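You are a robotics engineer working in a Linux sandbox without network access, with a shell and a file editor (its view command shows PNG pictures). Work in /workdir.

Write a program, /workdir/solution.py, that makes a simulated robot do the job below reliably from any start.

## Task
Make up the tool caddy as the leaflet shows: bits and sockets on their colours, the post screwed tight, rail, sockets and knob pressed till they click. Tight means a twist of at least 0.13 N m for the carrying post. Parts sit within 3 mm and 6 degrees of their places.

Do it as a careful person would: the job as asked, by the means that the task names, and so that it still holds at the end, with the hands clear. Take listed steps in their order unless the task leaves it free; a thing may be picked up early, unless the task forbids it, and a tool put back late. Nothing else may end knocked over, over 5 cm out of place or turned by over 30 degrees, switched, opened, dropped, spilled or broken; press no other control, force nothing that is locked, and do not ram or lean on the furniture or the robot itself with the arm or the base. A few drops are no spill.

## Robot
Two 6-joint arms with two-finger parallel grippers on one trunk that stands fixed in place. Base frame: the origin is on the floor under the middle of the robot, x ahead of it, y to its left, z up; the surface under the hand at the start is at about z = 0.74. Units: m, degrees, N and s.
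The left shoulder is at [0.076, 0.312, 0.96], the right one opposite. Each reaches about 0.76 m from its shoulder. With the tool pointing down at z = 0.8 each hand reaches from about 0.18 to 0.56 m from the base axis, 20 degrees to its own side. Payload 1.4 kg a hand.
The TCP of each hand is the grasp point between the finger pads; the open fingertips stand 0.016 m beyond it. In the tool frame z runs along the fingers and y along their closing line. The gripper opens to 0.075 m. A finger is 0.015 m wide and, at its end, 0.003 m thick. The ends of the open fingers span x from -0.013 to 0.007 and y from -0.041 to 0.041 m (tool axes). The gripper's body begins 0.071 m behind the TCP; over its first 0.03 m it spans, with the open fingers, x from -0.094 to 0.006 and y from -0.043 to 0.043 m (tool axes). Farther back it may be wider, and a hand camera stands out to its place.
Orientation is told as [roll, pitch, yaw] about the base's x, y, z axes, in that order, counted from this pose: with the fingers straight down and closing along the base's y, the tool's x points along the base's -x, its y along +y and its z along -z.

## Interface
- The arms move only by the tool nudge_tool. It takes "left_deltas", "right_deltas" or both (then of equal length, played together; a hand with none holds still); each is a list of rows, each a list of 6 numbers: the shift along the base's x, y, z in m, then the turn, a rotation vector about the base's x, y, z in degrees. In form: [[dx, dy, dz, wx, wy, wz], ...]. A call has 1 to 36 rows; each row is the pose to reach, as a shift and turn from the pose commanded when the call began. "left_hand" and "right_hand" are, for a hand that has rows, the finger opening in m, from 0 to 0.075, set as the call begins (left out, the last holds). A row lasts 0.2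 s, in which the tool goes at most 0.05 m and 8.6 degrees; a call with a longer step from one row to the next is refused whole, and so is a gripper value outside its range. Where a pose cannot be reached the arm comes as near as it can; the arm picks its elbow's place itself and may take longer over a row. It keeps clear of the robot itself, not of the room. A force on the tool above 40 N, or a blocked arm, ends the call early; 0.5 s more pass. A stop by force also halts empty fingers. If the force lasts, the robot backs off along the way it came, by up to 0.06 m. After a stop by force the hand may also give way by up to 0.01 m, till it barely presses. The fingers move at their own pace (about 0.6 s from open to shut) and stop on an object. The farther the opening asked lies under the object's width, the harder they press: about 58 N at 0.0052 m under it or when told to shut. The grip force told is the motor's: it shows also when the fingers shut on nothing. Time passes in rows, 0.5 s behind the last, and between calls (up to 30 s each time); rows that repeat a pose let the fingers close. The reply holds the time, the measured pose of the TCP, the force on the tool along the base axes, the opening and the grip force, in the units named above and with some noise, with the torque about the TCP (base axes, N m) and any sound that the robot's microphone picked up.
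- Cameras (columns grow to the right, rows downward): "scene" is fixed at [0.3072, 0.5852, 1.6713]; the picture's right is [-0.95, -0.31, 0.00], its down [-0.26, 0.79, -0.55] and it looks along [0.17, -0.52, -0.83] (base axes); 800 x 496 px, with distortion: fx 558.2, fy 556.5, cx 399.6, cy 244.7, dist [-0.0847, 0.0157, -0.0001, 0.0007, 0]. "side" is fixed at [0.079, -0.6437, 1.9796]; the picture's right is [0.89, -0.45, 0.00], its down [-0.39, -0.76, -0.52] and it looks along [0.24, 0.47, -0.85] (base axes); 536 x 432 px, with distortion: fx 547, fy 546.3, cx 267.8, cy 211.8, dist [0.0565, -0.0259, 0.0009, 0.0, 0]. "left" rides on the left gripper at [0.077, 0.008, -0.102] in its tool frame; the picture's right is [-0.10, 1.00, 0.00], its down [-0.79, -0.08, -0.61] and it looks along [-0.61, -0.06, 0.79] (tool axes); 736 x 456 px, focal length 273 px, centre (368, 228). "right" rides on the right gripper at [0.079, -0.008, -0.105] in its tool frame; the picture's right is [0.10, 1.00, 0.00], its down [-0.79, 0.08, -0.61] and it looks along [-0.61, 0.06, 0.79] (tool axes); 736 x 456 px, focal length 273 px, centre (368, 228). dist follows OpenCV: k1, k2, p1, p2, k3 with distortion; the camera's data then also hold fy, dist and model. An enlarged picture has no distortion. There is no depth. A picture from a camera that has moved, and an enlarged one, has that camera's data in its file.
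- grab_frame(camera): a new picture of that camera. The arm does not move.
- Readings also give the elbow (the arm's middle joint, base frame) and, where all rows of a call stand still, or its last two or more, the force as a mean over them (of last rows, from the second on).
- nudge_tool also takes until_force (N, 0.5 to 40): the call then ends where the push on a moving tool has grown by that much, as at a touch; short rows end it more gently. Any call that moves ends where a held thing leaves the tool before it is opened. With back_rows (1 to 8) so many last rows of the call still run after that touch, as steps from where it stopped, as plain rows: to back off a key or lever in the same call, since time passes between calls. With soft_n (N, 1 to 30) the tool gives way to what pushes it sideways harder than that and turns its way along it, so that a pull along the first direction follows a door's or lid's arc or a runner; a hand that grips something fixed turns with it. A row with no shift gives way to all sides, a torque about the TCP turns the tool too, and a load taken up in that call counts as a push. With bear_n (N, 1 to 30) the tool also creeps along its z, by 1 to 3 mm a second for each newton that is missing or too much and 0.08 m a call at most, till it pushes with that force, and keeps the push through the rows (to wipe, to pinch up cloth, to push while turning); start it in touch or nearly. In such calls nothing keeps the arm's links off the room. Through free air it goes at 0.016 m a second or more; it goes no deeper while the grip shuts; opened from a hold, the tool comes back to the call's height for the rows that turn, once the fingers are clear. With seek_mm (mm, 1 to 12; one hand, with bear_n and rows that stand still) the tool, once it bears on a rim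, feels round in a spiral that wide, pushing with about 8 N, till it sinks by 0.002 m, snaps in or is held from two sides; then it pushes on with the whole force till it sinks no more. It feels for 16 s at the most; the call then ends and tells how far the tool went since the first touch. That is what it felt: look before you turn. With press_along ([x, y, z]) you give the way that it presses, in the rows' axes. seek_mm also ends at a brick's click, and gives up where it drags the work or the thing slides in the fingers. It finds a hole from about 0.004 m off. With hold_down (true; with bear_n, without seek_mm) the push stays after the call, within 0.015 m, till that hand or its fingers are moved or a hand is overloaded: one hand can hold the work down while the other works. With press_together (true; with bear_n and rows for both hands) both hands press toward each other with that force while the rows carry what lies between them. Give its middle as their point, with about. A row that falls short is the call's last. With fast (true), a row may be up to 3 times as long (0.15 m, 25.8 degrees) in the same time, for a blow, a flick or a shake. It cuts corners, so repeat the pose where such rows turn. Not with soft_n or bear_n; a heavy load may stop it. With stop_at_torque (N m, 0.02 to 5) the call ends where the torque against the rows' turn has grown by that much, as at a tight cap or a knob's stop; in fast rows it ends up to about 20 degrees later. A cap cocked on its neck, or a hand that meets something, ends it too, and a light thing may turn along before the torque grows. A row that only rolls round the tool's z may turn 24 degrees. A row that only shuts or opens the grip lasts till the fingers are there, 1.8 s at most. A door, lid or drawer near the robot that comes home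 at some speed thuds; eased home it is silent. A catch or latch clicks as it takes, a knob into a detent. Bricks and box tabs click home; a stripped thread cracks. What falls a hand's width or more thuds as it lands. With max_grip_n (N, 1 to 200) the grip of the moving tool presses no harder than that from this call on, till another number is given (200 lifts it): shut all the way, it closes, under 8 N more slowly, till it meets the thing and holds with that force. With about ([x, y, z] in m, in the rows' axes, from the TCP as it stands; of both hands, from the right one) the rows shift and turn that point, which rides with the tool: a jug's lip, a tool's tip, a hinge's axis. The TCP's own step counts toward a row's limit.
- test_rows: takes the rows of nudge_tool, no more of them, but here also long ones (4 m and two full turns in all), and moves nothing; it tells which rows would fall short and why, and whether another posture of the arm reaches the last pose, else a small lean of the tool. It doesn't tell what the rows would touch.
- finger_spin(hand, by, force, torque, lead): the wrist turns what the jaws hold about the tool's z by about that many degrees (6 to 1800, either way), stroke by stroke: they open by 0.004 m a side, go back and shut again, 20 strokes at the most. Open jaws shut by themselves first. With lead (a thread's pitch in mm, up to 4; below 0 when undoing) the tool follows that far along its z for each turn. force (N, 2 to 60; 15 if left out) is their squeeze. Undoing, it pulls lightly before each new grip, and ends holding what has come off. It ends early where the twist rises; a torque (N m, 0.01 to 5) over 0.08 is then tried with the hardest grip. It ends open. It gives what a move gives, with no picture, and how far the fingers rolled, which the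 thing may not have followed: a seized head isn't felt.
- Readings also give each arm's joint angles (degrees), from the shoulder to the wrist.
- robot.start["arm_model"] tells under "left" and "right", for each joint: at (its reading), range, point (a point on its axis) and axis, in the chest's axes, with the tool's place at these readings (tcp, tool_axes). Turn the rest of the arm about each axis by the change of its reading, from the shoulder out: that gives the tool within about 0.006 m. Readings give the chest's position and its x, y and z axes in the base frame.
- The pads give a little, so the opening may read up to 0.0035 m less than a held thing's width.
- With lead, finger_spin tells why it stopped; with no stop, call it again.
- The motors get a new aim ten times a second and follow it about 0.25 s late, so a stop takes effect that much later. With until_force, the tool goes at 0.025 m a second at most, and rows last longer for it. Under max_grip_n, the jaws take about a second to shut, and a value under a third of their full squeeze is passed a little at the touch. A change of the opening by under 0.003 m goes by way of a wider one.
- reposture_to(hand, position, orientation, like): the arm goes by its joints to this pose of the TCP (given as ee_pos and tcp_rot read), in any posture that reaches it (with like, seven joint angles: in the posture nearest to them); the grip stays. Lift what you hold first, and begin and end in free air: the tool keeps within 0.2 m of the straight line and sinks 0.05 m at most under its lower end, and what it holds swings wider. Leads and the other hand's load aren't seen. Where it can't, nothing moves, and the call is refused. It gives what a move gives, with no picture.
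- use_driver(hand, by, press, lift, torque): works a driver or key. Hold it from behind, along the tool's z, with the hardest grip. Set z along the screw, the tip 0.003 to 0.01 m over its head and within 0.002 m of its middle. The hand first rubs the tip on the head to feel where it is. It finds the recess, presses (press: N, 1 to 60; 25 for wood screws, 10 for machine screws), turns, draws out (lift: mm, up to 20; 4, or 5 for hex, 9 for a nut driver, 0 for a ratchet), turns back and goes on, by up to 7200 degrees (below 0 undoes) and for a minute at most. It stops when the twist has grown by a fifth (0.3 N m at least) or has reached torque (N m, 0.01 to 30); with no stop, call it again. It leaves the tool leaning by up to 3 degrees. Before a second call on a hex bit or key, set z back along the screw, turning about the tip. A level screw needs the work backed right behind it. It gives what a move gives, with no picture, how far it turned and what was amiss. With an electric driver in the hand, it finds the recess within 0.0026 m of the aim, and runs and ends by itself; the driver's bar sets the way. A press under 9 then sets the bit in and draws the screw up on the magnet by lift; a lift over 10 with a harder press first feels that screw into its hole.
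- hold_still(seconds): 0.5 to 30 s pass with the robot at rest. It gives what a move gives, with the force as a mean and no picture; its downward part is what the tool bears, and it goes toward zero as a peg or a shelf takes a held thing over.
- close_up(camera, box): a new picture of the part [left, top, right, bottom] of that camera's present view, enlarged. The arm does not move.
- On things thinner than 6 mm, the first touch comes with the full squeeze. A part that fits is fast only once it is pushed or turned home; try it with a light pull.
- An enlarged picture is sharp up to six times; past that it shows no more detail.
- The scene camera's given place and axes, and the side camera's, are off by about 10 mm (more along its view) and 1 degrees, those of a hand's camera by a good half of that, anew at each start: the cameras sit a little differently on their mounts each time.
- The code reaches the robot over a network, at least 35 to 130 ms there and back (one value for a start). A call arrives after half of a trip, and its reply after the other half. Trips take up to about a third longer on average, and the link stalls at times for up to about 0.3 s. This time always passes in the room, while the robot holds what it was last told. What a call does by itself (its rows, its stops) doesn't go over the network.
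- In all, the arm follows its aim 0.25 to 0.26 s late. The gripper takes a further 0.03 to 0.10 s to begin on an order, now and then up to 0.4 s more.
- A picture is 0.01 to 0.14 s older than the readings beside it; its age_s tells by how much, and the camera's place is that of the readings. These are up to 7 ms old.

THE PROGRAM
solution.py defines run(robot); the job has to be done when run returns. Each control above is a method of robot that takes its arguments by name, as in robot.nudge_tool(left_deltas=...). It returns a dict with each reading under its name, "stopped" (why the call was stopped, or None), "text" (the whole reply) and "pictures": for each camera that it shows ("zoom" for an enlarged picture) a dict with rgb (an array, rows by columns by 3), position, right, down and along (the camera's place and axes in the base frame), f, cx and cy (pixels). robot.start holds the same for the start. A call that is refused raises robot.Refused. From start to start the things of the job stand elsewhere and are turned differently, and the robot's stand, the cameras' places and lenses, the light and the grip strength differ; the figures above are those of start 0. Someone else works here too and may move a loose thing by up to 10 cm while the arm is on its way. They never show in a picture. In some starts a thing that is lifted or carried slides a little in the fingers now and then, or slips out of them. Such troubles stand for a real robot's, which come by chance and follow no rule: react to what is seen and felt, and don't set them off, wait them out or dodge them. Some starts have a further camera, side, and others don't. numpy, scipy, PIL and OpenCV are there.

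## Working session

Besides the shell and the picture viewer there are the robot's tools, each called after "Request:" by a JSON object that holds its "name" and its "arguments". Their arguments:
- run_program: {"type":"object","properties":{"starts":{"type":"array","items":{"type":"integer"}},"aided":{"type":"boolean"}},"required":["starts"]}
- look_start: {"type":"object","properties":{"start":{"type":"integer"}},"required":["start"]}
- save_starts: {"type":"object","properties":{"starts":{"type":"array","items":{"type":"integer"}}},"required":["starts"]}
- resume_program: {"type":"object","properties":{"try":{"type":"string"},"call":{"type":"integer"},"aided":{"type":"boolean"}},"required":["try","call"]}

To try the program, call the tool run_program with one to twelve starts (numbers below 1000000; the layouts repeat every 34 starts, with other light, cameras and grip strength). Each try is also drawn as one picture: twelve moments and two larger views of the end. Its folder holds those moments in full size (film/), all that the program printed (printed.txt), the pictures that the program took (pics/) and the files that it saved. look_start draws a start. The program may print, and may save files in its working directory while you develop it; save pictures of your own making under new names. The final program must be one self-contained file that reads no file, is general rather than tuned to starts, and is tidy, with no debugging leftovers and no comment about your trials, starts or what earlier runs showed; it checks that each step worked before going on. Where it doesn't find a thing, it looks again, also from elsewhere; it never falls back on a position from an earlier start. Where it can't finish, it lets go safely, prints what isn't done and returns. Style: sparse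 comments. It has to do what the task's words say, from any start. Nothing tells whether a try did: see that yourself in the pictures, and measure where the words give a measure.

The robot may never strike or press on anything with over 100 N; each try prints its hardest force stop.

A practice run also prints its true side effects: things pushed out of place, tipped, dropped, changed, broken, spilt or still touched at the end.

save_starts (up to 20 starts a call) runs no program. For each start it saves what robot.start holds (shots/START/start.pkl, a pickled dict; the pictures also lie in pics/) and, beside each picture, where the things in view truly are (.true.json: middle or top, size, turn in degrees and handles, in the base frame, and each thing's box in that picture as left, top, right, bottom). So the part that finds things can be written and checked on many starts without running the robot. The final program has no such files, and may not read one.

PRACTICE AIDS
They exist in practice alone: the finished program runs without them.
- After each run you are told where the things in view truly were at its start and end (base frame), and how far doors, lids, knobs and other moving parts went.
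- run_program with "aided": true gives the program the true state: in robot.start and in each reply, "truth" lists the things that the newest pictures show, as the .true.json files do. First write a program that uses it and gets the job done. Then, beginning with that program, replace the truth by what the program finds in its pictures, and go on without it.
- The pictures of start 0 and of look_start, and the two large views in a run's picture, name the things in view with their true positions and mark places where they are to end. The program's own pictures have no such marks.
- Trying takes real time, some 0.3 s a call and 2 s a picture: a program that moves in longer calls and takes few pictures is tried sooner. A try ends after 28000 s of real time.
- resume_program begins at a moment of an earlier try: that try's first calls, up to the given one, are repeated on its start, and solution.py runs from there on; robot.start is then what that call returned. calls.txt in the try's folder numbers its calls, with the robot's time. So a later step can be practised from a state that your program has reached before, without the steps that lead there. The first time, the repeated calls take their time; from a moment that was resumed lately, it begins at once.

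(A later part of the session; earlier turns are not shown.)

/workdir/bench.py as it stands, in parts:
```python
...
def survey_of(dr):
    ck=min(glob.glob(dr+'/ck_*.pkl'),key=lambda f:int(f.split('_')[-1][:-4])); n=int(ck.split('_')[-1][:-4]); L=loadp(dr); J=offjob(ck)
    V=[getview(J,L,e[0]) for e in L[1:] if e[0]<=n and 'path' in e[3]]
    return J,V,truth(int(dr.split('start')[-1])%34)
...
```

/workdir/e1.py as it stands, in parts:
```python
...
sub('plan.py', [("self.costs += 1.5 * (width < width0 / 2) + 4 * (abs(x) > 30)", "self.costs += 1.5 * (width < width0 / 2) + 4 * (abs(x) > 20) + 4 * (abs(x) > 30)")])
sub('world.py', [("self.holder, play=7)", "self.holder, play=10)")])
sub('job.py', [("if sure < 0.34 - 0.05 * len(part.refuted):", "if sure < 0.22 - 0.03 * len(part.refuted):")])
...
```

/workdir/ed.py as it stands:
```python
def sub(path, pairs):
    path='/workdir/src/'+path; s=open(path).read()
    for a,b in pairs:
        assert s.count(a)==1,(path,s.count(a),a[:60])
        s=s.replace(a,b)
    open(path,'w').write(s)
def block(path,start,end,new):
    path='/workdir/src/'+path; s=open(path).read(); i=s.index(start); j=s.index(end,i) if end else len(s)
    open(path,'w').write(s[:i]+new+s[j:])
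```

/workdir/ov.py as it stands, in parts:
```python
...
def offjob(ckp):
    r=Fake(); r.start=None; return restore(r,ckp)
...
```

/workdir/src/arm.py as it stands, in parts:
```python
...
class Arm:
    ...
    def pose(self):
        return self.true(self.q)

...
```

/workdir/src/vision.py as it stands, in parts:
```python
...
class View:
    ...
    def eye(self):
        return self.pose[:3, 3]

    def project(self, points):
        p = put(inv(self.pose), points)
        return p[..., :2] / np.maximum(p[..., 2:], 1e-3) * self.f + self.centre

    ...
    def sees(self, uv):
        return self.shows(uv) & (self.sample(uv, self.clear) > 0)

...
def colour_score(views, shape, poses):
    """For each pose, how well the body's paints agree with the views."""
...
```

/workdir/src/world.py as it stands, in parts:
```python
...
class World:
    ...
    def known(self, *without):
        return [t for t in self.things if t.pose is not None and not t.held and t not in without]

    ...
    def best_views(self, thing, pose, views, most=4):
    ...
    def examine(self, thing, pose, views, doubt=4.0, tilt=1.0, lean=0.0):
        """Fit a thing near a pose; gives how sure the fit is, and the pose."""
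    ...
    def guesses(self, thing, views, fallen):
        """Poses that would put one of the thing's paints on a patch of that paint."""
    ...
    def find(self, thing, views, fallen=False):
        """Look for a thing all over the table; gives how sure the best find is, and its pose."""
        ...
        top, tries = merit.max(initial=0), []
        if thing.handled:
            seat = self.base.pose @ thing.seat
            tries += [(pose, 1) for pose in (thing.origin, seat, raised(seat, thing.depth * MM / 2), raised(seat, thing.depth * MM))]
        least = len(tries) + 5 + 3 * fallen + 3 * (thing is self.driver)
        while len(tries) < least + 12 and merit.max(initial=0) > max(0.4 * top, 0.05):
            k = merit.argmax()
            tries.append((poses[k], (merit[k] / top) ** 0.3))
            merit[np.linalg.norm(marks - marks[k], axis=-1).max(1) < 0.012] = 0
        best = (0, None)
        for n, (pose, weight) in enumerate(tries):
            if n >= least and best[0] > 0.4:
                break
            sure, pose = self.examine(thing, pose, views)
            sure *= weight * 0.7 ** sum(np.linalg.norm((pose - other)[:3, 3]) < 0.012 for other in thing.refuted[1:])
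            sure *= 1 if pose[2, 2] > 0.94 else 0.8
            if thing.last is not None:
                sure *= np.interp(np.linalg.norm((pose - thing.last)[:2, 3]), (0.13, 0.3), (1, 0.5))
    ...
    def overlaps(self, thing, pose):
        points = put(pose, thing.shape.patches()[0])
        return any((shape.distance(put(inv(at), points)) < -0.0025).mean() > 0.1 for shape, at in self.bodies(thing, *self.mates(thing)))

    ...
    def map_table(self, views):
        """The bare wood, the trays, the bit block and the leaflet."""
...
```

```bash
cd /workdir; sed -n 303,368p src/job.py; cat src/plan.py
```

```text
        if found.support < (0.55 if colour_score([view], world.base.shape, found.pose[None])[0] > 0.25 else 0.68):
            self.stale = True
            raise Trouble('the base is not where it was')
        world.move_base(levelled(found.pose, TABLE))
        if np.linalg.norm(put(was, about) - put(found.pose, about)) > 0.012:
            raise Trouble('the base has shifted')
        return found.pose

    def sight_part(self, part, view):
        """Correct a part's pose by a close picture, or mark the part as missing."""
        was = part.pose
        sure, pose = self.world.examine(part, was, [view], 3, 0.4)
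        for doubts in [(8, 1)] + [(4, 0.4, 5)] * (part in self.world.bits):
            if sure < 0.5:
                rival = self.world.examine(part, was, [view], *doubts)
                sure, pose = rival if rival[0] > sure + 0.05 else (sure, pose)
        log('   sight %.2f' % sure, sh(inv(was) @ pose))  #dbg
        if sure < 0.22 - 0.03 * len(part.refuted):
            part.refuted.append(was)
            part.lose(was)
            raise Trouble('it is not where it was')
        part.pose = pose
        if np.linalg.norm(small(inv(was) @ pose) * (1, 1, 1, 0, 0, 0.06 * bool(part.turns))) > 0.009:
            raise Trouble('it has shifted')

    def take(self, thing, step):
        """Look at a thing from close by and shut the fingers on it."""
        arm, was, point = step.arm, thing.pose, step.grasp[:3, 3]
        arm.tip[1, 3] = np.median(arm.tips_seen)
        log('take', thing.name, arm.hand, '%.1f' % step.merit, 'final' if step.final else 'staging', 'tilt %.0f' % np.degrees(np.arccos(min(1, -step.grasp[2, 2]))), was[:3, 3].round(3))  #dbg
        self.travel(arm, raised(step.grasp, 0.05), step.opening)
        view = self.look(arm, put(was, thing.shape.corners()), 40)
        keep('take', name=thing.name, hand=arm.hand, pose=was)  #dbg
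        if thing is self.world.base or thing.fitted:
            self.sight_caddy(view, put(inv(self.world.base.pose), point) * (1, 1, 0))
        elif thing in self.world.parts:
            self.sight_part(thing, view)
        turned = yaw_of(thing.pose @ inv(was)) if thing.turns or not thing.upright else 0
        grasp = flat(*put(thing.pose @ inv(was), point), turned) @ frame(None, -point) @ step.grasp
        if arm.room(grasp) < -0.02:
            raise Trouble('it is out of reach this way')
        arm.settle(raised(grasp, 0.025), 0.5, 0.0015, 3)
        arm.settle(raised(grasp, 0.012), 0.3, 0.001, 3)
        if arm.settle(grasp, 0.25, 0.001) < 0.0045:
            arm.grip(0)
            log('   grip %.1f of %.1f' % (arm.opening * 1e3, step.width * 1e3), sh(inv(grasp) @ arm.pose))  #dbg
            if -0.004 < arm.opening - step.width < 0.0018:
                return
            arm.grip(step.opening)
        self.stale = True
        raise Trouble('the fingers did not get round it')

    def pick(self, part, step):
        self.take(part, step)
        step.arm.grasp = Grasp(part, step.arm, step)

    def see_hold(self, arm):
        """Measure how the part lies in the fingers; gives the view, with the part as one of the hand's own bodies."""
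        view, grasp = self.look(arm), arm.grasp
        part = grasp.thing
        found = self.world.fit_held(view, part, grasp.hold)
        log('   held %.2f %d' % (found.support, found.count), sh(grasp.hold @ inv(view.tool) @ found.pose))  #dbg
        keep('held', name=part.name, hand=arm.hand, prior=grasp.hold, hold=inv(found.pose) @ view.tool, support=found.support)  #dbg
        hold = inv(found.pose) @ view.tool
        swung = hold[2, :3] @ grasp.hold[2, :3] < 0.99
        if found.support > (0.45 if part.turns else 0.75 if swung else 0.55):
import cv2
import numpy as np
from scipy.spatial import ConvexHull
from kin import *
from world import *

MARGINS = (2, 4, 8, 16, 32)
LEANS = (-24, -16, -8, 0, 8, 16, 23, 30, 36, 42, 47)
SKEWS = [(0, 0), (0, -12), (0, 12), (0, -22), (0, 22)] + [(s * skew, r * roll) for skew, roll in ((15, 0), (30, 0), (42, 0), (30, 12), (42, 12), (42, 22))
                    for s in (-1, 1) for r in ((-1, 1) if roll else (0,))]
# Lean, and how far short of the middle the fingers grip, for what is almost out of reach.
FAR = ((44, 11), (49, 11), (54, 11), (54, 14), (57, 14), (60, 14))
LYING = (40, 46, 52, 70, 90, 110, 128, 134, 140, 180, -70, -90, -110)
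NO = -1e3


def skin(solids, spacing):
    """Points all over convex solids, about so many mm apart."""
    found = []
    for points in solids:
        for a, b, c in points[ConvexHull(points).simplices]:
            n = int(max(np.linalg.norm(e) for e in (a - b, b - c, c - a)) / (spacing * MM)) + 1
            found += [(i * a + j * b + (n - i - j) * c) / n for i in range(n + 1) for j in range(n + 1 - i)]
    found = np.array(found)
    corners = np.concatenate(solids)
    found = np.concatenate([corners, found])
    return found[np.unique((found / (spacing * MM)).round(), axis=0, return_index=True)[1]]


TIPS = [skin(finger.solids[:2], 3) for finger in FINGERS]
ROOTS = [skin(finger.solids[2:], 10) for finger in FINGERS]
BODY = np.concatenate([skin(PALM.solids, 18), skin(Shape(camera_solids()).solids, 12)])
MOTOR = skin(Shape(motor_solids()).solids, 20)
SIGHT = np.linspace(0.25, 0.9, 8)[:, None] * (0.077, 0, -0.102)


def apart(pair, opening):
    return np.concatenate([points + (0, side * opening / 2, 0) for points, side in zip(pair, (1, -1))])


class Relief:
    """Heights over the table in mm, widened by several margins."""

    def __init__(self, things, widest=16):
        height = np.zeros((np.diff(AREA, axis=0)[0] / MM).astype(int), np.uint8)
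        solids = [put(thing.pose, points) for thing in things for points in thing.shape.solids]
        for points in sorted(solids, key=lambda p: p[:, 2].max()):
            corners = cv2.convexHull(((points[:, 1::-1] - AREA[0, ::-1]) / MM * 8).astype(np.int32))
            cv2.fillConvexPoly(height, corners, int(np.clip((points[:, 2].max() - TABLE) / MM + 0.5, 0, 255)), shift=3)
        self.maps, done = {}, 0.8
        for margin in MARGINS[:MARGINS.index(widest) + 1]:
            size = 2 * int(round(margin - done)) + 1
            self.maps[margin] = height = cv2.dilate(height, cv2.getStructuringElement(cv2.MORPH_ELLIPSE if margin < 32 else cv2.MORPH_RECT, (size, size)))
            done = margin

    def under(self, points, margin):
        height = self.maps[margin]
        i, j = (np.clip((points[..., k] - AREA[0, k]) / MM + 0.5, 0, height.shape[k] - 1).astype(np.int32) for k in (0, 1))
        return height[i, j]

    def gaps(self, poses, points, *margins):
        """For each margin and pose, how far (mm) the lowest of the points stays over the relief."""
        gaps = []
        for some in np.array_split(poses, len(poses) // 200 + 1):
            placed = put(some, points)
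            gaps.append([((placed[..., 2] - TABLE) / MM - self.under(placed, margin)).min(-1) for margin in margins])
        return np.concatenate(gaps, 1)


def rate(arm, poses, openings, relief):
    """How good each pose of the hand is, for reach and for clearance."""
    shape, poses, openings = poses.shape[:-2], poses.reshape(-1, 4, 4), np.broadcast_to(openings, poses.shape[:-2]).ravel()
    merit, k = np.full(len(poses), NO), np.flatnonzero(poses[:, 2, 2] < -0.45)
    room = np.minimum(arm.room(poses[k]), arm.room(raised(poses[k], 0.06)))
    k, room = k[room > 0.03], room[room > 0.03]
    tilt = np.arccos(np.minimum(-poses[k, 2, 2], 1))
    merit[k] = -2.2 * tilt ** 2 - 4 * np.maximum(0.3 - room, 0) - 0.05 * abs(arm.joints(poses[k])[:, 5])
    for pose in arm.shunned:
        merit[k] -= 1.5 * (np.linalg.norm(poses[k, :2, 3] - pose[:2, 3], axis=1) < 0.02) * ((poses[k, :3, :3] * pose[:3, :3]).sum((1, 2)) > 2.9)
    for opening in np.unique(openings[k]):
        j = k[openings[k] == opening]
        tight, fair, wide = (gap > 0.8 for gap in relief.gaps(poses[j], apart(TIPS, opening), 2, 4, 8))
        merit[j] += np.where(tight, -1.2 * ~fair - 0.4 * ~wide, NO)
        j = j[tight]
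        near, far = relief.gaps(poses[j], np.concatenate([apart(ROOTS, opening), BODY]), 8, 16)
        near = np.minimum(near, relief.gaps(arm.motor(poses[j]), MOTOR, 16)[0])
        merit[j] += np.where(near > 1.5, -2 * (near < 4) - 0.8 * (far < 12) - 2.5 * (relief.gaps(poses[j], SIGHT, 8)[0] < -18), NO)
    return np.maximum(merit, NO).reshape(shape)


class Holds:
    """The ways to hold a thing: poses of the hand in the thing's frame, each in several turns about its z."""

    def __init__(self, thing):
        x0, _, z0, _, width0 = thing.grips[0]
        ways = [(*grip, lean, 0) for grip in thing.grips for lean in LEANS]
        if not thing.upright and not thing.turns:
            waist = thing.shape.middle[2] / MM + 2 + 8 * (thing.name == 'post')
            ways += [(0, 0, waist, 0, width0, lean, back) for lean in LYING for back in (3, 7, 11, 13.5, 16)]
        else:
            ways += [(x, y, min(z0 + 4, thing.brim) - drop, heading, width, lean, back) for x, y, z, heading, width in thing.grips
                     if z == z0 and thing.name not in ('base', 'tray') for drop in (0, 3.5, 7) for lean, back in FAR]
        x, y, z, heading, width, lean, back = np.array(ways).T
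        self.poses = frame(aim(np.radians(heading), np.radians(lean)), np.c_[x, y, z] * MM) @ frame(None, back[:, None] * (0, 0, -MM))
        self.widths, self.makeshift = width * MM, back > 0
        self.costs = abs(x - x0) / 40 + back / 8 + 0.6 * (np.maximum(z - z0, 0) / 8) ** 1.5
        if thing.name == 'rail':
            self.costs += 1.5 * (width < width0 / 2) + 4 * (abs(x) > 20) + 4 * (abs(x) > 30)
        if not thing.turns:
            self.costs += np.clip(-lean, 0, 24) / 16
        self.spins = frame(rot(2, np.arange(thing.turns or 36) * 2 * np.pi / (thing.turns or 36)))

    def at(self, pose):
        return pose @ self.spins @ self.poses[:, None]

    def rate(self, arms, pose, play, relief):
        """Merits by arm, hold and turn, with the fingers this much wider than the thing."""
        return np.array([rate(arm, self.at(pose), self.widths[:, None] + play, relief) for arm in arms])


def footprint(thing):
    return skin(thing.shape.solids, 8)


def resting_places(world, thing, arms, relief, towards, keep_off=None):
    """Free, level places to put a thing down, handy for one arm or both."""
    xy = cells(0.02).reshape(-1, 2)
    reach = np.array([np.hypot(xy[:, 0] - 0.06, xy[:, 1] - ARM_Y[arm.hand]) for arm in arms])
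    good = (xy[:, 0] > 0.235) & (abs(xy[:, 1]) < 0.5) & (reach.min(0) < 0.5) & world.table[::5, ::5].ravel()
    xy, reach = xy[good], reach[:, good]
    places = np.c_[xy, world.floor(np.c_[xy, np.full(len(xy), TABLE)])]
    unhandy = np.maximum(abs(reach - 0.38) - 0.05, 0) * 10
    detour = np.linalg.norm(xy - towards[:2], axis=1) + np.linalg.norm(xy - thing.middle[:2], axis=1)
    crowding = 0.01 * np.minimum(cv2.blur(relief.maps[16], (90, 90))[::20, ::20].ravel()[good], 30)
    points, found = footprint(thing), []
    rests = list(thing.rests(not thing.upright and not thing.turns))[:2]
    for rest in np.concatenate([r[::max(len(r) * max(thing.turns, 1) // 12, 1)] for r in rests]):
        poses = frame(None, places - put(rest, thing.shape.middle) * (1, 1, 0)) @ rest
        spots = put(poses, points)
        free = (relief.under(spots, 16) == ((places[:, 2:] - TABLE) / MM).round()).all(1) & (places[:, 2] < TABLE + 0.01)
        free &= spots[..., 0].min(1) > 0.2
        if keep_off is not None:
            free &= (keep_off.under(spots, 16) == 0).all(1)
        for cost in (*unhandy, unhandy.max(0)):
            cost = np.where(free, cost + detour + crowding, np.inf)
            for _ in range(1 if thing.turns or len(rests) > 1 else 3):
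                if np.isfinite(cost.min()):
                    found.append(poses[cost.argmin()])
                    cost[np.linalg.norm(xy - xy[cost.argmin()], axis=1) < 0.08] = np.inf
    return found


class Step:
    """One arm takes a thing with the hand at `grasp` and sets it at `target`, holding it as `hold`."""

    def __init__(self, merit, arm, grasp, opening, hold, width, target, final):
        self.merit, self.arm, self.grasp, self.opening = merit, arm, grasp, opening
        self.hold, self.width, self.target, self.final = hold, width, target, final


def pick_options(thing, holds, arms, relief, bare, rough):
    """By arm and hold: the best merit, the hand's pose and its opening. A rough pick turns a bar as the fingers shut."""
    poses, openings, costs = [holds.at(thing.pose)], [holds.widths + 0.016], [0]
    for skew, roll in np.radians(SKEWS[1:]) if rough else [(0, 0)]:
        turned = poses[0].copy()
        turned[..., :3, :3] = rot(2, skew) @ turned[..., :3, :3] @ rot(0, roll)
        opening = holds.widths + (0.008 if not rough else 0.018 + 0.05 * abs(skew))
        turned[..., 2, 3] += abs(np.sin(roll)) * 0.022
        poses.append(turned), openings.append(np.minimum(opening, 0.075)), costs.append(0.3 + 3 * abs(skew) + 5 * abs(roll))
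    poses, openings = np.stack(poses, 1), np.stack(openings, 1)
    merit = np.array([rate(arm, poses, openings[..., None], relief) for arm in arms]) - np.array(costs)[:, None]
    k, own = np.nonzero(merit.max(0) > NO / 2), Relief([thing], 2)
    for width in np.unique(holds.widths[k[0]]):
        j = tuple(index[holds.widths[k[0]] == width] for index in k)
        swept = np.concatenate([apart(TIPS, width + more) for more in (0, 0.009, 0.018)[:2 + rough]])
        bite = -np.max([own.gaps(poses[j], finger + (0, side * width / 2, 0), 2)[0] for finger, side in zip(TIPS, (1, -1))], 0)
        merit[(slice(None), *j)] += NO * ((bare.gaps(poses[j], swept, 2)[0] < 0.8) | (rough & (bite < 4)))
    if rough:
        held = poses[k] @ inv(holds.poses[k[0]])
        held = np.array([flat(*pose[:2, 3], thing.pose[2, 3], yaw_of(pose)) for pose in held]).reshape(-1, 4, 4)
        merit[(slice(None), *k)] -= 4 * (bare.gaps(held, footprint(thing), 4)[0] < -3) * (k[1] > 0)
    merit = merit.reshape(len(arms), len(poses), -1)
    best, index = merit.argmax(-1), np.arange(len(poses))
    return merit.max(-1), poses.reshape(len(poses), -1, 4, 4)[index, best], openings[index, best // len(holds.spins)]


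def plan_step(world, thing, arms, keep_off=None):
    """The first step on the best way to bring a part to its seat, or with keep_off just out of the way."""
    relief, bare = Relief(world.known()), Relief(world.known(thing))
    holds, seat = Holds(thing), world.base.pose @ thing.seat
    starts = [pick_options(thing, holds, arms, relief, bare, False)]
    ends = holds.rate(arms, seat, 0.005, bare) - (holds.costs + 5 * holds.makeshift)[:, None] if keep_off is None else None

    def step(merit, start, place, pose, final):
        total = start[0] + place.max(-1)
        a, h = np.unravel_index(total.argmax(), total.shape)
        target = pose @ holds.spins[place[a, h].argmax()]
        return Step(merit + total[a, h], arms[a], start[1][a, h], start[2][a, h], holds.poses[h], holds.widths[h], target, final)

    steps = [step(0, starts[0], ends, seat, True)] if keep_off is None else []
    if not steps or steps[0].merit < -3.5:
        if thing.turns and starts[0][0].max() < -2.5:
            starts.append(pick_options(thing, holds, arms, relief, bare, True))
        places = resting_places(world, thing, arms, bare, seat[:3, 3], keep_off)
        merits = np.array([holds.rate(arms, pose, 0.016, bare) - holds.costs[:, None] for pose in places])
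        worth = np.zeros(len(places))
        if keep_off is None and places:
            best = merits.max(-1)
            worth = (best + ends.max(-1)).max((1, 2))
            for _ in range(2):
                onward = (best + worth[:, None, None]).max(0) - 2.5
                worth = np.maximum(worth, (best + onward).max((1, 2)))
        steps += [step(w - 2.5 - 3 * (thing in world.bits), start, merit, pose, False) for start in starts for w, merit, pose in zip(worth, merits, places)]
    best = max(steps, key=lambda s: s.merit, default=None)
    return best if best and best.merit > NO / 2 else None


def plan_place(world, arm, to_seat):
    """Where the thing in the hand can go: to its seat if that is asked, else to a free place, if need be on a slant."""
    thing, hold, width = arm.grasp.thing, arm.grasp.hold, arm.grasp.width
    relief, spins = Relief(world.known()), Holds(thing).spins
    seat = world.base.pose @ thing.seat
    places = np.array(resting_places(world, thing, [arm], relief, seat[:3, 3]) + [thing.origin])
    for final, slant in [(True, 0)] * to_seat + [(False, slant) for slant in (0, 20, -20, 40, -40, 65, -65, 90, -90)]:
        tilt = rot(1, np.radians(slant))
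        targets = (seat if final else places[:, None]) @ spins @ frame(tilt, (0, 0, -(thing.shape.ends @ tilt[2]).min()))
        targets = targets.reshape(-1, 4, 4)
        merit = rate(arm, targets @ hold, width + (0.005 if final else 0.016), relief)
        if merit.max() > NO / 2:
            return Step(merit.max(), arm, None, None, hold, width, targets[merit.argmax()], final)
    return None


def turning_room(world, arms):
    """By arm and turn: how far from its limits the arm stays while it screws the post in."""
    poses = Holds(world.post).at(world.base.pose @ world.post.seat)[LEANS.index(0)]
    poses = [poses @ frame(rot(2, a)) for a in np.radians((-50, -25, 0, 25, 50))] + [raised(poses, 0.06)]
    return np.array([arm.room(np.array(poses)).min(0) for arm in arms])


def plan_screw(world, arms):
    """A grip on the post from straight above, from which the wrist can turn well both ways."""
    holds, k, room = Holds(world.post), LEANS.index(0), turning_room(world, arms)
    poses, width = holds.at(world.base.pose @ world.post.seat)[k], holds.widths[k]
    merit = np.array([rate(arm, poses, width + 0.016, Relief(world.known())) for arm in arms]) - 4 * np.maximum(0.3 - room, 0) + NO * (room < 0.03)
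    a, spin = np.unravel_index(merit.argmax(), merit.shape)
    return Step(merit.max(), arms[a], poses[spin], width + 0.016, holds.poses[k], width, None, True) if merit.max() > NO / 2 else None


def plan_drag(world, arms):
    """Where to draw the base so that all its seats are in easy reach: (step, parts in the way)."""
    base = world.base
    shifts = np.array([(x, y, 0) for x in np.arange(-0.22, 0.06, 0.01) for y in np.arange(-0.12, 0.125, 0.01)]).round(3)
    poses = frame(None, shifts) @ base.pose

    def reach(points):
        return np.array([np.hypot(points[..., 0] - 0.06, points[..., 1] - ARM_Y[arm.hand]) for arm in arms])

    stud = reach(put(poses, world.post.seat[None, :3, 3])[:, 0]).min(0)
    moved, fine = shifts.any(1), world.post.fast or turning_room(world, arms).max() > 0.08
    cost = (100 * np.maximum(stud - 0.452, 0) + 8 * (stud > 0.458)) * moved + 2 * moved + 6 * np.linalg.norm(shifts, axis=1)
    cost[~moved] = 0 if fine else 100 * np.maximum(stud[~moved] - 0.452, 0) + 8
    for part in world.parts:
        far = reach(put(poses, part.seat[None, :3, 3])[:, 0])
        if part in world.bits and part.pose is not None:
            far = np.maximum(far, reach(part.middle)[:, None])
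        cost += 60 * np.maximum(far.min(0) - 0.56, 0) ** 2 / 0.1
    rim = skin([np.array([(x, y, z) for x in (-0.125, 0.125) for y in (-0.098, 0.098) for z in (0, MM)])], 8)
    cost += 100 * (put(poses, rim)[..., 0].min(1) < 0.215)
    fixed, whole = Relief(world.known(base, *world.parts)), Relief(world.known(base))
    holds, options = Holds(base), []
    first = holds.rate(arms, base.pose, 0.012, Relief(world.known())).max(-1)
    loose = [part for part in world.known() if part in world.parts and not part.fitted]
    local = [put(inv(base.pose), put(part.pose, footprint(part)))[:, :2] for part in loose]
    for k in np.argsort(cost)[:150]:
        if not moved[k]:
            options.append((cost[k], k, []))
            continue
        swept = put(between(base.pose, poses[k], 12), rim)
        if fixed.under(swept, 2).any():
            continue
        cost[k] += 3 * fixed.under(swept, 8).any(1).mean()
        way = put(inv(base.pose), poses[k, :3, 3])[:2] * np.linspace(0, 1, 12)[:, None, None]
        near = [(abs(p - way) - (0.125, 0.098)).max(-1).min(1) for p in local]
        blocking = [part for part, gap in zip(loose, near) if gap.min() < min(0.012, gap[0] - 0.002)]
        options.append((cost[k] + 1.5 * len(blocking), k, blocking))
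    for _, k, blocking in sorted(options, key=lambda o: o[0])[:10]:
        if not moved[k]:
            return None, []
        total = first + np.array([np.where(arm.room(holds.at(poses[k])[:, 0]) > 0.05, 0, NO) for arm in arms])
        total -= 8 * abs(np.cross(put(base.pose, holds.poses[:, :3, 3]) - base.pose[:3, 3], shifts[k])[:, 2]) / np.linalg.norm(shifts[k])
        a, h = np.unravel_index(total.argmax(), total.shape)
        if total[a, h] > NO / 2:
            return Step(total[a, h], arms[a], base.pose @ holds.poses[h], holds.widths[h] + 0.012, holds.poses[h], holds.widths[h],
                        poses[k], False), blocking
    return None, []


def plan_tray(world, part, arms):
    """Draw a tray a little nearer, if the part lies so close behind it that no finger fits between."""
    for tray in (tray for tray in world.trays if tray.pose is not None):
        x, y, _ = put(inv(tray.pose), put(part.pose, footprint(part))).T
        target, holds = tray.pose @ frame(None, (-0.037, 0, 0)), Holds(tray)
        riders = [thing for thing in world.known() if (abs(put(inv(tray.pose), thing.middle)[:2]) < 0.12).all()]
        if 0.124 < x.min() < 0.16 and abs(y).min() < 0.1 and not Relief(world.known(*riders)).under(put(target, footprint(tray)), 2).any():
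            merit = holds.rate(arms, tray.pose, 0.018, Relief(world.known()))[..., 0]
            a, h = np.unravel_index(merit.argmax(), merit.shape)
            if merit.max() > NO / 2:
                return tray, Step(merit.max(), arms[a], tray.pose @ holds.poses[h], 0.023, holds.poses[h], holds.widths[h], target, False)
    return None
```

```bash
cd /workdir; cat > t41.py <<'E'
from bench import *
wm.log=lambda *a:None
ims=[]
for dr,i in (('runs/037_start130',4),('runs/036_start124',4),('runs/037_start143',0)):
    J,V,T=survey_of(dr); W=World(); W.base.pose=J.world.base.pose
    import pickle
    ck=max(glob.glob(dr+'/ck_*.pkl'),key=lambda f:int(f.split('_')[-1][:-4]))
    W.map_table(V); s=W.sockets[i]; o=offjob(ck).world.sockets[i]
    P0=o.origin if o.origin is not None else o.pose
    print(dr,s.name,None if P0 is None else P0[:3,3].round(3))
    if P0 is None: continue
    P=W.guesses(s,V,False); m=colour_score(V,s.shape,P); d=np.linalg.norm(P[:,:2,3]-P0[:2,3],axis=1)
    k=d.argmin(); print(len(P),'top',m.max().round(2),'near',P[k,:3,3].round(3),m[k].round(2),d[k].round(3),W.examine(s,P0,V)[0],W.examine(s,P[k],V)[0])
    row=[]
    for v in V:
        uv=v.project(P0[None,:3,3]+(0,0,.013))
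        if v.sees(uv)[0]:
            u,w=uv[0].astype(int); im=np.pad(v.rgb,((30,30),(30,30),(0,0)))[w:w+60,u:u+60]; row.append(cv2.resize(im[:,:,::-1],None,fx=2.5,fy=2.5))
    row=(row+[row[0]*0]*8)[:8]; ims.append(np.hstack(row))
cv2.imwrite('o.png',np.vstack(ims))
E
python3 t41.py
```

```text
runs/037_start130 blue socket [ 0.31  -0.414  0.74 ]
22 top 0.62 near [ 0.308 -0.407  0.74 ] 0.49 0.008 0.5074829990391928 0.508241183079578
runs/036_start124 blue socket [ 0.319 -0.172  0.741]
29 top 0.51 near [ 0.31  -0.176  0.74 ] 0.31 0.01 0.46850848251623883 0.47377539322192413
runs/037_start143 red socket [ 0.496 -0.466  0.738]
16 top 0.44 near [ 0.488 -0.464  0.74 ] 0.31 0.008 0.4407946000050656 0.4117619768314181
```

View /workdir/o.png

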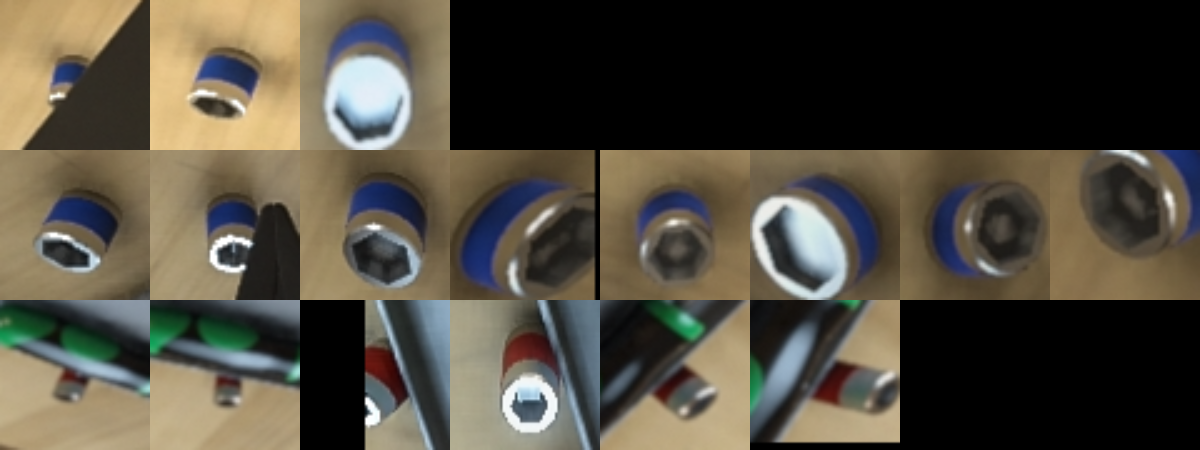

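```bash
cd /workdir; cat > t42.py <<'E'
from bench import *
wm.log=lambda *a:None
for dr,i,xy in (('runs/037_start130',4,(0.31,-0.414)),('runs/036_start124',4,(0.319,-0.172)),('runs/037_start143',0,(0.496,-0.466))):
    J,V,T=survey_of(dr); W=World(); W.base.pose=J.world.base.pose
    W.map_table(V); s=W.sockets[i]
    for p in (W.holder,W.rail,W.driver,W.level,W.knob,*W.sockets[:i]):
        su,po=W.find(p,V); p.pose=po if su>.2 else None
    P=W.guesses(s,V,False); m=colour_score(V,s.shape,P); d=np.linalg.norm(P[:,:2,3]-xy,axis=1)
    k=d.argmin(); print(dr,len(P),'top',m.max().round(2),P[m.argmax(),:3,3].round(3),'near',P[k,:3,3].round(3),m[k].round(2),d[k].round(3),(m>m[k]).sum())
    su,po=W.examine(s,P[k],V); print(su,po[:3,3].round(3),W.overlaps(s,po),[(v.arm.hand,v.eye.round(2)) for v in W.best_views(s,P[k],V)])
    print(W.find(s,V)[0]); print([(t.name,t.pose[:3,3].round(3)) for t in W.known() if np.linalg.norm(t.pose[:2,3]-xy)<.15])
E
python3 t42.py
```

```text
runs/037_start130 18 top 0.62 [ 0.298 -0.411  0.74 ] near [ 0.308 -0.407  0.74 ] 0.49 0.008 1
0.508241183079578 [ 0.311 -0.417  0.742] False [('right', array([ 0.21, -0.38,  1.06])), ('left', array([0.31, 0.08, 1.04])), ('left', array([0.2 , 0.14, 1.05])), ('right', array([ 0.16, -0.48,  1.05]))]
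0.10107414866607925
[('driver', array([ 0.433, -0.44 ,  0.746]))]
runs/036_start124 25 top 0.51 [ 0.308 -0.168  0.74 ] near [ 0.31  -0.176  0.74 ] 0.31 0.01 5
0.47377539322192413 [ 0.321 -0.171  0.74 ] False [('right', array([ 0.23, -0.33,  1.03])), ('right', array([ 0.21, -0.29,  1.07])), ('right', array([ 0.17, -0.15,  1.06])), ('right', array([ 0.19, -0.26,  1.06]))]
0.09976473620982208
[('green socket', array([ 0.306, -0.286,  0.741]))]
runs/037_start143 13 top 0.48 [ 0.419 -0.253  0.744] near [ 0.488 -0.464  0.74 ] 0.31 0.008 4
0.41412425102642364 [ 0.494 -0.465  0.741] False [('right', array([ 0.34, -0.41,  1.05])), ('left', array([0.52, 0.16, 1.03])), ('left', array([0.31, 0.07, 1.03])), ('left', array([0.37, 0.2 , 1.04]))]
0.21697077066730236
[('tray', array([ 0.518, -0.341,  0.74 ])), ('driver', array([ 0.518, -0.41 ,  0.744]))]
```

```bash
cd /workdir; cat > e_.py <<'E'
from ed import *
sub('world.py',[("""            merit[np.linalg.norm(marks - marks[k], axis=-1).max(1) < 0.012] = 0
""","""            merit[np.linalg.norm(marks - marks[k], axis=-1).max(1) < (0.012 if thing.shape.radius > 0.03 else 0.007)] = 0
""")])
E
python3 e_.py; python3 -c "
from ov import *
W=World(); print([(t.name,round(t.shape.radius,3)) for t in W.parts])"; python3 t42.py | cut -c1-60 | awk 'NR%4==3'; grep -n "driver" runs/037_start130/dbg.txt | head -40
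```

```text
[('level', np.float64(0.04)), ('driver', np.float64(0.105)), ('post', np.float64(0.053)), ('knob', np.float64(0.03)), ('rail', np.float64(0.106)), ('red socket', np.float64(0.019)), ('orange socket', np.float64(0.019)), ('yellow socket', np.float64(0.02)), ('green socket', np.float64(0.021)), ('blue socket', np.float64(0.022)), ('purple socket', np.float64(0.023)), ('holder', np.float64(0.096)), ('red bit', np.float64(0.026)), ('orange bit', np.float64(0.026)), ('yellow bit', np.float64(0.026)), ('green bit', np.float64(0.026)), ('blue bit', np.float64(0.026)), ('purple bit', np.float64(0.026)), ('white bit', np.float64(0.026)), ('black bit', np.float64(0.026))]
0.47281701361006245
0.4081678485605306
0.36062698328141596
12:  63 found driver 0.50 [ 0.02  -0.017  1.     0.433 -0.44   0.746]
31:  88 found driver 0.55 [ 0.013  0.005  1.     0.432 -0.443  0.746]
54: 136 found driver 0.63 [ 0.019  0.009  1.     0.433 -0.442  0.746]
191: 381 take driver right -1.4 final tilt 1 [ 0.433 -0.442  0.746]
199: 394 TROUBLE driver it slipped out of the fingers
208: 432 found driver 0.42 [ 0.028  0.004  1.     0.426 -0.442  0.745]
217: 432 take driver right -2.7 final tilt 16 [ 0.426 -0.442  0.745]
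225: 447 TROUBLE driver it has slid in the fingers
230: 458 take driver right -2.2 final tilt 16 [ 0.322 -0.501  0.74 ]
232: 460 TROUBLE driver it is not where it was
242: 498 found driver 0.39 [-0.001 -0.003  1.     0.319 -0.499  0.74 ]
251: 498 take driver right -2.6 final tilt 23 [ 0.319 -0.499  0.74 ]
253: 501 TROUBLE driver it is not where it was
264: 562 found driver 0.33 [-0.493 -0.87   0.01   0.325 -0.489  0.753]
275: 565 TROUBLE driver it is not where it was
284: 604 found driver 0.34 [ 0.489  0.872  0.     0.312 -0.512  0.753]
302: 642 found driver 0.32 [ 0.481  0.877 -0.004  0.311 -0.513  0.752]
321: 703 found driver 0.31 [ 0.482  0.876 -0.005  0.312 -0.51   0.756]
338: 742 found driver 0.32 [-0.503 -0.864  0.002  0.325 -0.486  0.756]
356: 780 found driver 0.33 [ 0.497  0.868 -0.009  0.311 -0.512  0.754]
365: 780 STOP the driver cannot be put in place 
```

```bash
cd /workdir; for d in runs/03[3-7]*; do awk -v d=${d#runs/} '/take driver/{t=$0;n=1;next} /take /{n=0} n&&/sight/{s=$3} n&&/grip/{split(t,a," "); printf "%s %s t%s s%s %s/%s | ", substr(d,10), a[6], a[8], s, $3,$5; n=0}' $d/dbg.txt; done; echo; sed -n 191,232p runs/037_start130/dbg.txt | cut -c1-150; cat src/arm.py
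```

```text
122 final t15 s0.56 34.0/34.7 | 123 staging t0 s0.44 34.1/34.7 | 123 final t0 s0.51 34.3/34.7 | 125 final t0 s0.54 34.1/34.7 | 126 final t15 s0.71 33.7/34.7 | 127 final t1 s0.45 34.2/34.7 | 128 final t0 s0.42 34.2/34.7 | 129 final t16 s0.52 33.7/27.8 | 129 final t23 s0.53 33.7/34.7 | 130 final t1 s0.36 34.1/34.7 | 131 staging t15 s0.55 34.3/34.7 | 131 final t0 s0.48 34.2/34.7 | 132 staging t16 s0.41 34.5/34.7 | 132 final t0 s0.41 34.2/34.7 | 133 staging t8 s0.61 33.8/34.7 | 133 final t0 s0.70 34.2/34.7 | 122 final t16 s0.54 33.8/34.7 | 124 staging t22 s0.25 34.1/34.7 | 124 final t0 s0.59 34.3/34.7 | 128 final t0 s0.44 34.3/34.7 | 129 final t16 s0.53 33.7/27.8 | 129 final t22 s0.59 33.6/34.7 | 130 final t8 s0.40 34.2/34.7 | 131 staging t8 s0.55 34.0/34.7 | 131 final t0 s0.48 34.1/34.7 | 133 staging t1 s0.54 34.2/34.7 | 133 final t0 s0.55 34.2/34.7 | 134 staging t1 s0.43 34.2/34.7 | 134 final t0 s0.59 34.1/34.7 | 135 staging t0 s0.34 34.4/34.7 | 135 final t0 s0.60 34.1/34.7 | 137 final t1 s0.61 34.0/34.7 | 138 final t8 s0.55 34.1/34.7 | 140 final t8 s0.45 34.2/34.7 | 128 final t1 s0.42 34.0/34.7 | 130 final t1 s0.36 34.0/34.7 | 130 final t16 s0.27 31.8/34.7 | 133 staging t7 s0.59 34.3/34.7 | 133 final t0 s0.68 34.4/34.7 | 136 staging t0 s0.37 34.2/34.7 | 136 final t0 s0.65 34.0/34.7 | 139 final t1 s0.52 34.2/34.7 | 141 staging t0 s0.62 33.9/34.7 | 141 final t16 s0.57 34.0/34.7 | 142 final t10 s0.49 33.6/34.7 | 143 final t0 s0.56 33.9/27.8 | 143 final t8 s0.52 33.9/34.7 | 144 final t1 s0.56 34.1/34.7 | 149 final t29 s0.39 33.8/34.7 | 152 staging t0 s0.42 34.2/34.7 | 152 final t0 s0.41 34.2/34.7 | 153 final t36 s0.41 33.7/34.7 | 
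 381 take driver right -1.4 final tilt 1 [ 0.433 -0.442  0.746]
 384    sight 0.36 [-1.1  1.  -0.6  0.   0.  -0.5]
 386    settle 2 [ 0.5 -0.1  1.8] lead [-0.6  0.2 -0.6]
 388    settle 2 [0.1 0.  1.1] lead [-1.4  1.1 -1. ]
 390    settle 2 [ 0.3  0.8 -0.4] lead [-1.4  2.5 -2.7]
 391    grip 34.0 of 34.7 [ 0.1 -0.7  0.5  0.3  0.1 -0.1]
 393 stop stopped in row 3 (right hand): the held thing left the tool; the commanded pose is now the
 394 relax [-0.3 -0.3 -0.3  0.2  0.  -0.1] None
 394 TROUBLE driver it slipped out of the fingers
 432 find base 0.87 [-2.7  3.1 -0.7 -0.1 -0.1  0.2]
 432 tray 0.63
 432 tray 0.56
 432 leaflet 0.54
 432 block 0.58
 432 bits [0.23 0.51 0.37 0.35 0.45 0.41 0.5  0.25] [0.1  0.17 0.11 0.1  0.1  0.11 0.17 0.24]
 432 found holder 0.73 [-0.002 -0.009  1.     0.302  0.023  0.741]
 432 found rail 0.63 [ 0.002  0.015  1.     0.519 -0.309  0.744]
 432 found driver 0.42 [ 0.028  0.004  1.     0.426 -0.442  0.745]
 432 found knob 0.68 [ 0.001  0.001  1.     0.552 -0.443  0.744]
 432 found red socket 0.73 [-0.002  0.     1.     0.618 -0.388  0.744]
 432 found orange socket 0.67 [-0.     0.     1.     0.578 -0.561  0.739]
 432 found yellow socket 0.75 [-0.    -0.     1.     0.549 -0.348  0.744]
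 432 found green socket 0.61 [ 0.    -0.     1.     0.317 -0.196  0.74 ]
 432 found blue socket 0.42 [-0.028 -0.012 -1.     0.311 -0.417  0.769]
 432 found purple socket 0.75 [-0.001  0.     1.     0.642 -0.171  0.74 ]
 432 found post 0.44 [ 0.001  0.001  1.     0.594 -0.354  0.745]
 432 take driver right -2.7 final tilt 16 [ 0.426 -0.442  0.745]
 435    sight 0.27 [-0.6 -1.6  0.5 -0.   0.5 -1. ]
 437    settle 2 [-0.8 -0.5 -0.4] lead [-0.7  1.5 -2.5]
 440    settle 2 [-0.  -0.4  1.9] lead [ 0.5 -0.7 -0.4]
 442    settle 2 [-0.5 -0.3 -0.2] lead [-1.4 -0.6 -2.4]
 443    grip 31.8 of 34.7 [-0.  -0.5  1.2  0.3 -0.  -0.2]
 447    held first 0.47
 447    held 0.58 152 [ -7.8   0.2 -14.7  -0.    9.6  -0.7]
 447 TROUBLE driver it has slid in the fingers
 451    held first 0.46
 451    held 0.54 151 [ 0.4 -0.9  4.9 -0.1 -3.8 -0.7]
 454    settle 2 [ 0.  -0.8  0.4] lead [ 2.2 -2.   4.9]
 455    go [-0. -0. -4. -1.] [-2.2  0.   0.2  0.   0.6  0. ] 
 458 take driver right -2.2 final tilt 16 [ 0.322 -0.501  0.74 ]
 460    sight 0.20 [ 2.7 -1.7  0.1 -0.   0.1  0.2]
 460 TROUBLE driver it is not where it was
import numpy as np
from kin import *
from debug import *

STIFFNESS = np.array([75, 75, 75, 13, 13, 13])
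# The corners of the hand's camera and body that come nearest to the robot's stand.
BULK = np.array([(x, side * y, z) for x, y, z in ((102, 24, -95), (102, 24, -128), (6, 44, -68), (-94, 44, -68), (0, 44, -250), (-85, 44, -250))
                 for side in (-1, 1)]) / 1000
# An arm's errors: joint offsets, twist of the camera's mount, joint sag under load, twist of the trunk.
SAG = np.r_[np.zeros(12), np.radians([0, 0.04, 0.01, 0.5, 1.2, 0]), np.zeros(6)]


def load_torques(hand, q):
    """Roughly what gravity asks of each joint."""
    (shoulder, elbow, knuckle, wrist), axes, tool = links(hand, q)
    masses = [(1.4, (shoulder + elbow) / 2), (1.0, (elbow + knuckle) / 2), (0.45, knuckle), (0.4, wrist),
              (0.7, wrist + 0.06 * tool[..., :3, 2])]
    torques = np.zeros(np.shape(q))
    for joint, at, axis, first in ((1, shoulder, axes[0][..., 1], 0), (2, elbow, axes[0][..., 1], 1),
                                   (3, knuckle, axes[0][..., 1], 2), (4, wrist, axes[3][..., 0], 4)):
        lever = sum(m * (place - at) for m, place in masses[first:])
        torques[..., joint] = 9.81 * (lever[..., 0] * axis[..., 1] - lever[..., 1] * axis[..., 0])
    return torques


def camera_pose(picture):
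    axes = np.array([picture['right'], picture['down'], picture['along']]).T
    return frame(Rot.from_matrix(axes).as_matrix(), picture['position'])


class Trouble(Exception):
    """A step did not go as planned."""


class Arm:
    """One arm, moved in true coordinates through a model of its errors."""

    def __init__(self, robot, hand):
        self.robot, self.hand = robot, hand
        self.errors, self.clicks, self.grasp = SAG.copy(), 0, None
        self.bound_for, self.shunned, self.stretch = None, [], STRETCHED
        # Where the fingers are seen to meet, along their closing line.
        self.tip, self.tips_seen = np.eye(4), [0.0]
        self.note(robot.start)
        self.order = self.q
        picture = robot.start['pictures'][hand]
        self.mount = inv(forward(hand, self.q)) @ camera_pose(picture)
        self.lens = picture['f'], np.array([picture['cx'], picture['cy']])

    def true(self, q, errors=None):
        e = self.errors if errors is None else errors
        return twist(e[18:]) @ forward(self.hand, q + e[:6] + e[12:18] * load_torques(self.hand, q)) @ self.tip

    def camera(self, q, errors=None):
        e = self.errors if errors is None else errors
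        return self.true(q, e) @ inv(self.tip) @ self.mount @ twist(e[6:12])

    def joints(self, pose, stretch=0):
        e = self.errors
        bent = solve(self.hand, inv(twist(e[18:])) @ pose @ inv(self.tip), np.maximum(stretch, self.stretch))[0] - e[:6]
        q = bent - e[12:18] * load_torques(self.hand, bent)
        return bent - e[12:18] * load_torques(self.hand, q)

    def room(self, poses):
        """How far the joints stay from their limits at these poses, and the hand from the robot's stand."""
        poses = inv(twist(self.errors[18:])) @ poses
        q, room = solve(self.hand, poses, self.stretch)
        q = q - self.errors[:6]
        x, y, z = np.moveaxis(put(poses, BULK), -1, 0)
        gap = np.minimum(np.hypot(np.maximum(x - 0.16, 0), np.maximum(z - 0.85, 0)),
                         np.hypot(np.hypot(x - 0.06, y - ARM_Y[self.hand]), np.maximum(z - 1, 0)) - 0.07)
        return np.min([room, q[..., 2] - BEND - self.stretch, np.minimum(q - Q_LO, Q_HI - q).min(-1), 10 * (gap.min(-1) - 0.018)], 0)

    def column(self, pose, z):
        """Joint angles from a pose up to a height, with the elbow eased on the way."""
        rises = np.linspace(0, max(z - pose[2, 3], 0), 7)
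        return self.joints(frame(None, rises[:, None] * (0, 0, 1)) @ pose, np.interp(rises, (0, 0.04), (0, EASY)))

    def motor(self, poses):
        """The frames of the wrist's motor, which does not roll with the hand."""
        return poses @ frame(DOWN @ rot(2, -self.joints(poses)[..., 5]), -TOOL)

    @property
    def pose(self):
        return self.true(self.q)

    def note(self, reply):
        self.q, self.reply = read_joints(reply, self.hand), reply
        self.opening, self.torque = reply[self.hand + '_opening'], reply[self.hand + '_wrist_torque'][2]
        heard = ' '.join(line for line in reply['text'].split('\n') if line.startswith('heard'))
        self.clicks += heard.count('snap') + heard.count('click') - heard.count('pop')

    def play(self, path, opening=None, may_stop=False, **options):
        """Send rows that take the command through these joint angles; tells why they stopped, if they did."""
        start, poses = forward(self.hand, self.order), forward(self.hand, path)
        rows = np.c_[poses[:, :3, 3] - start[:3, 3], np.degrees(turn_of(poses[:, :3, :3] @ start[:3, :3].T))]
        if opening is not None:
            options[self.hand + '_hand'] = float(np.clip(opening, 0, 0.075))
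        try:
            self.note(self.robot.nudge_tool(**{self.hand + '_deltas': rows.round(7).tolist()}, **options))
        except self.robot.Refused as refusal:
            raise Trouble(str(refusal))
        self.order, stopped = path[-1], self.reply['stopped']
        if stopped or 'out of reach' in self.reply['text']:
            log('stop', (stopped or 'out of reach')[:90])  #dbg
            if stopped and not may_stop and path[:, 2].min() + 0.05 < self.q[2] < BEND + EASY:
                self.stretch = max(self.stretch, self.q[2] - BEND + 0.03)
                log('stretch', self.stretch)  #dbg
            self.relax()
        if self.grasp and (self.opening < self.grasp.opening - 0.005 or 'left the tool' in (stopped or '')):
            self.grasp.lost(self.pose)
            self.grasp = None
            raise Trouble('it slipped out of the fingers')
        if stopped and not may_stop:
            raise Trouble(stopped)
        return stopped

    def relax(self):
        """Set the command to where the arm is; after a stop it is otherwise unknown."""
        self.order, reply = self.q, self.reply
        try:
            self.note(self.robot.reposture_to(hand=self.hand, position=list(reply[self.hand + '_ee_pos']),
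                                              orientation=list(reply[self.hand + '_tcp_rot']), like=list(reply[self.hand + '_joint angles'])))
        except self.robot.Refused as refusal:
            print(refusal)
        log('relax', sh(inv(self.true(self.order)) @ self.pose), self.reply['stopped'])  #dbg

    def follow(self, corners, speed=1.0, opening=None, rest=0, **options):
        """Take the command through these joint angles, easing in and out."""
        corners = np.vstack([self.order, corners])
        dense = np.concatenate([np.linspace(a, b, 12, endpoint=False) for a, b in zip(corners, corners[1:])] + [corners[-1:]])
        poses = forward(self.hand, dense)
        shift = np.linalg.norm(np.diff(poses[:, :3, 3], axis=0), axis=1)
        swing = np.linalg.norm(turn_of(poses[1:, :3, :3] @ np.swapaxes(poses[:-1, :3, :3], 1, 2)), axis=1)
        cost = np.r_[0, np.cumsum(np.maximum(shift / 0.04, swing / np.radians(7)) / speed + 1e-9)]
        n = int(np.ceil(cost[-1] + 1)) if cost[-1] > 0.3 else 1
        steps = np.minimum(np.minimum(np.arange(n) + 0.6, np.arange(n)[::-1] + 0.4), 1)
        at = np.cumsum(steps) / steps.sum() * cost[-1]
        path = np.array([np.interp(at, cost, column) for column in dense.T]).T
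        path = np.vstack([path] + [path[-1]] * max(rest, speed > 1))
        for part in np.array_split(path, int(max(np.ceil(len(path) / 36), np.ceil(swing.sum() / 2.7)))):
            stopped = self.play(part, opening, **options, **({'fast': True} if speed > 1 else {}))
            if stopped:
                return stopped

    def line(self, goal, speed=1.0, opening=None, **options):
        return self.follow(self.joints(between(self.true(self.order), goal, 6)), speed, opening, **options)

    def rise(self, height, speed=0.6):
        self.line(raised(self.true(self.order), height), speed)

    def grip(self, opening):
        self.play(self.order[None], opening, may_stop=True)

    def miss(self, goal):
        return np.r_[goal[:3, 3] - self.pose[:3, 3], turn_of(goal[:3, :3] @ self.pose[:3, :3].T)]

    def expect(self, q):
        if np.linalg.norm(self.miss(self.true(q))[:3]) > 0.035:
            log('short', self.miss(self.true(q)))  #dbg
            self.relax()
            raise Trouble('the arm does not get there')

    def settle(self, goal, speed=0.3, near=0.0006, tries=7):
        """Move the command on till, in spite of friction, the readings agree with a pose; gives how far off it stays."""
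        target = self.joints(goal)
        for k in range(tries):
            gain = 0.8 if k else 1
            order = self.order + gain * (target - self.q)
            if gain * np.linalg.norm(self.miss(goal) * (1, 1, 0.6, 0.04, 0.04, 0.06)) < near * (0.6 + k / 5):
                break
            if k and np.linalg.norm((self.true(order) - goal)[:3, 3]) > 0.017:
                break
            self.follow([order], speed)
            if 'leant' in self.reply['text']:
                raise Trouble('the arm touches something')
        log('   settle', k, (self.miss(goal)[:3] * 1e3).round(1), 'lead', ((self.true(self.order) - self.pose)[:3, 3] * 1e3).round(1))  #dbg
        return np.linalg.norm(self.miss(goal)[:3])

    def push(self, poses, forces, lead, speed=0.15, **options):
        """Go through poses with the command ahead by lead, and wind up the soft joints to push with each force."""
        return self.follow(self.joints(poses) + lead + forces @ jacobian(self.hand, self.q)[:3] / STIFFNESS, speed, **options)awk: fatal: cannot open file `runs/034_start124/dbg.txt' for reading: No such file or directory
awk: fatal: cannot open file `runs/035_start124/dbg.txt' for reading: No such file or directory
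```

```bash
cd /workdir; for d in runs/02[5-9]* runs/03*; do [ -f $d/dbg.txt ] && awk -v d=${d#runs/} '/slipped out/{n=$3; if($4=="socket"||$4=="bit")n=n" "$4; w=1; printf "\n%s %s:", d, n; next} w&&$0~"found "n{print_=1; gsub(/[][]/,""); k=NF; printf " sure %s up %s", $(k-6), $(k-3); w=0}' $d/dbg.txt; done | sed 's/_start/ /' | awk '{printf "%s; ", $0}'; echo; ls runs | cut -c1-3 | sort | uniq -c | tail -13 | tr '\n' ' '
```

```text
; 032 114 green socket: sure 0.78 up 1.; 032 114 green socket: sure 0.56 up 0.02; 032 120 holder: sure 0.39 up 1.; 032 120 holder: sure 0.41 up 1.; 036 124 rail: sure 0.71 up 1.; 036 124 purple socket: sure 0.67 up -0.005; 036 128 purple socket: sure 0.61 up -0.023; 037 130 driver: sure 0.42 up 1.; 037 139 holder: sure 0.77 up 1.; 
      2 025       4 026       8 027       6 028       2 029       1 030       1 031      12 032      12 033       1 034       1 035      12 036      12 037 
```

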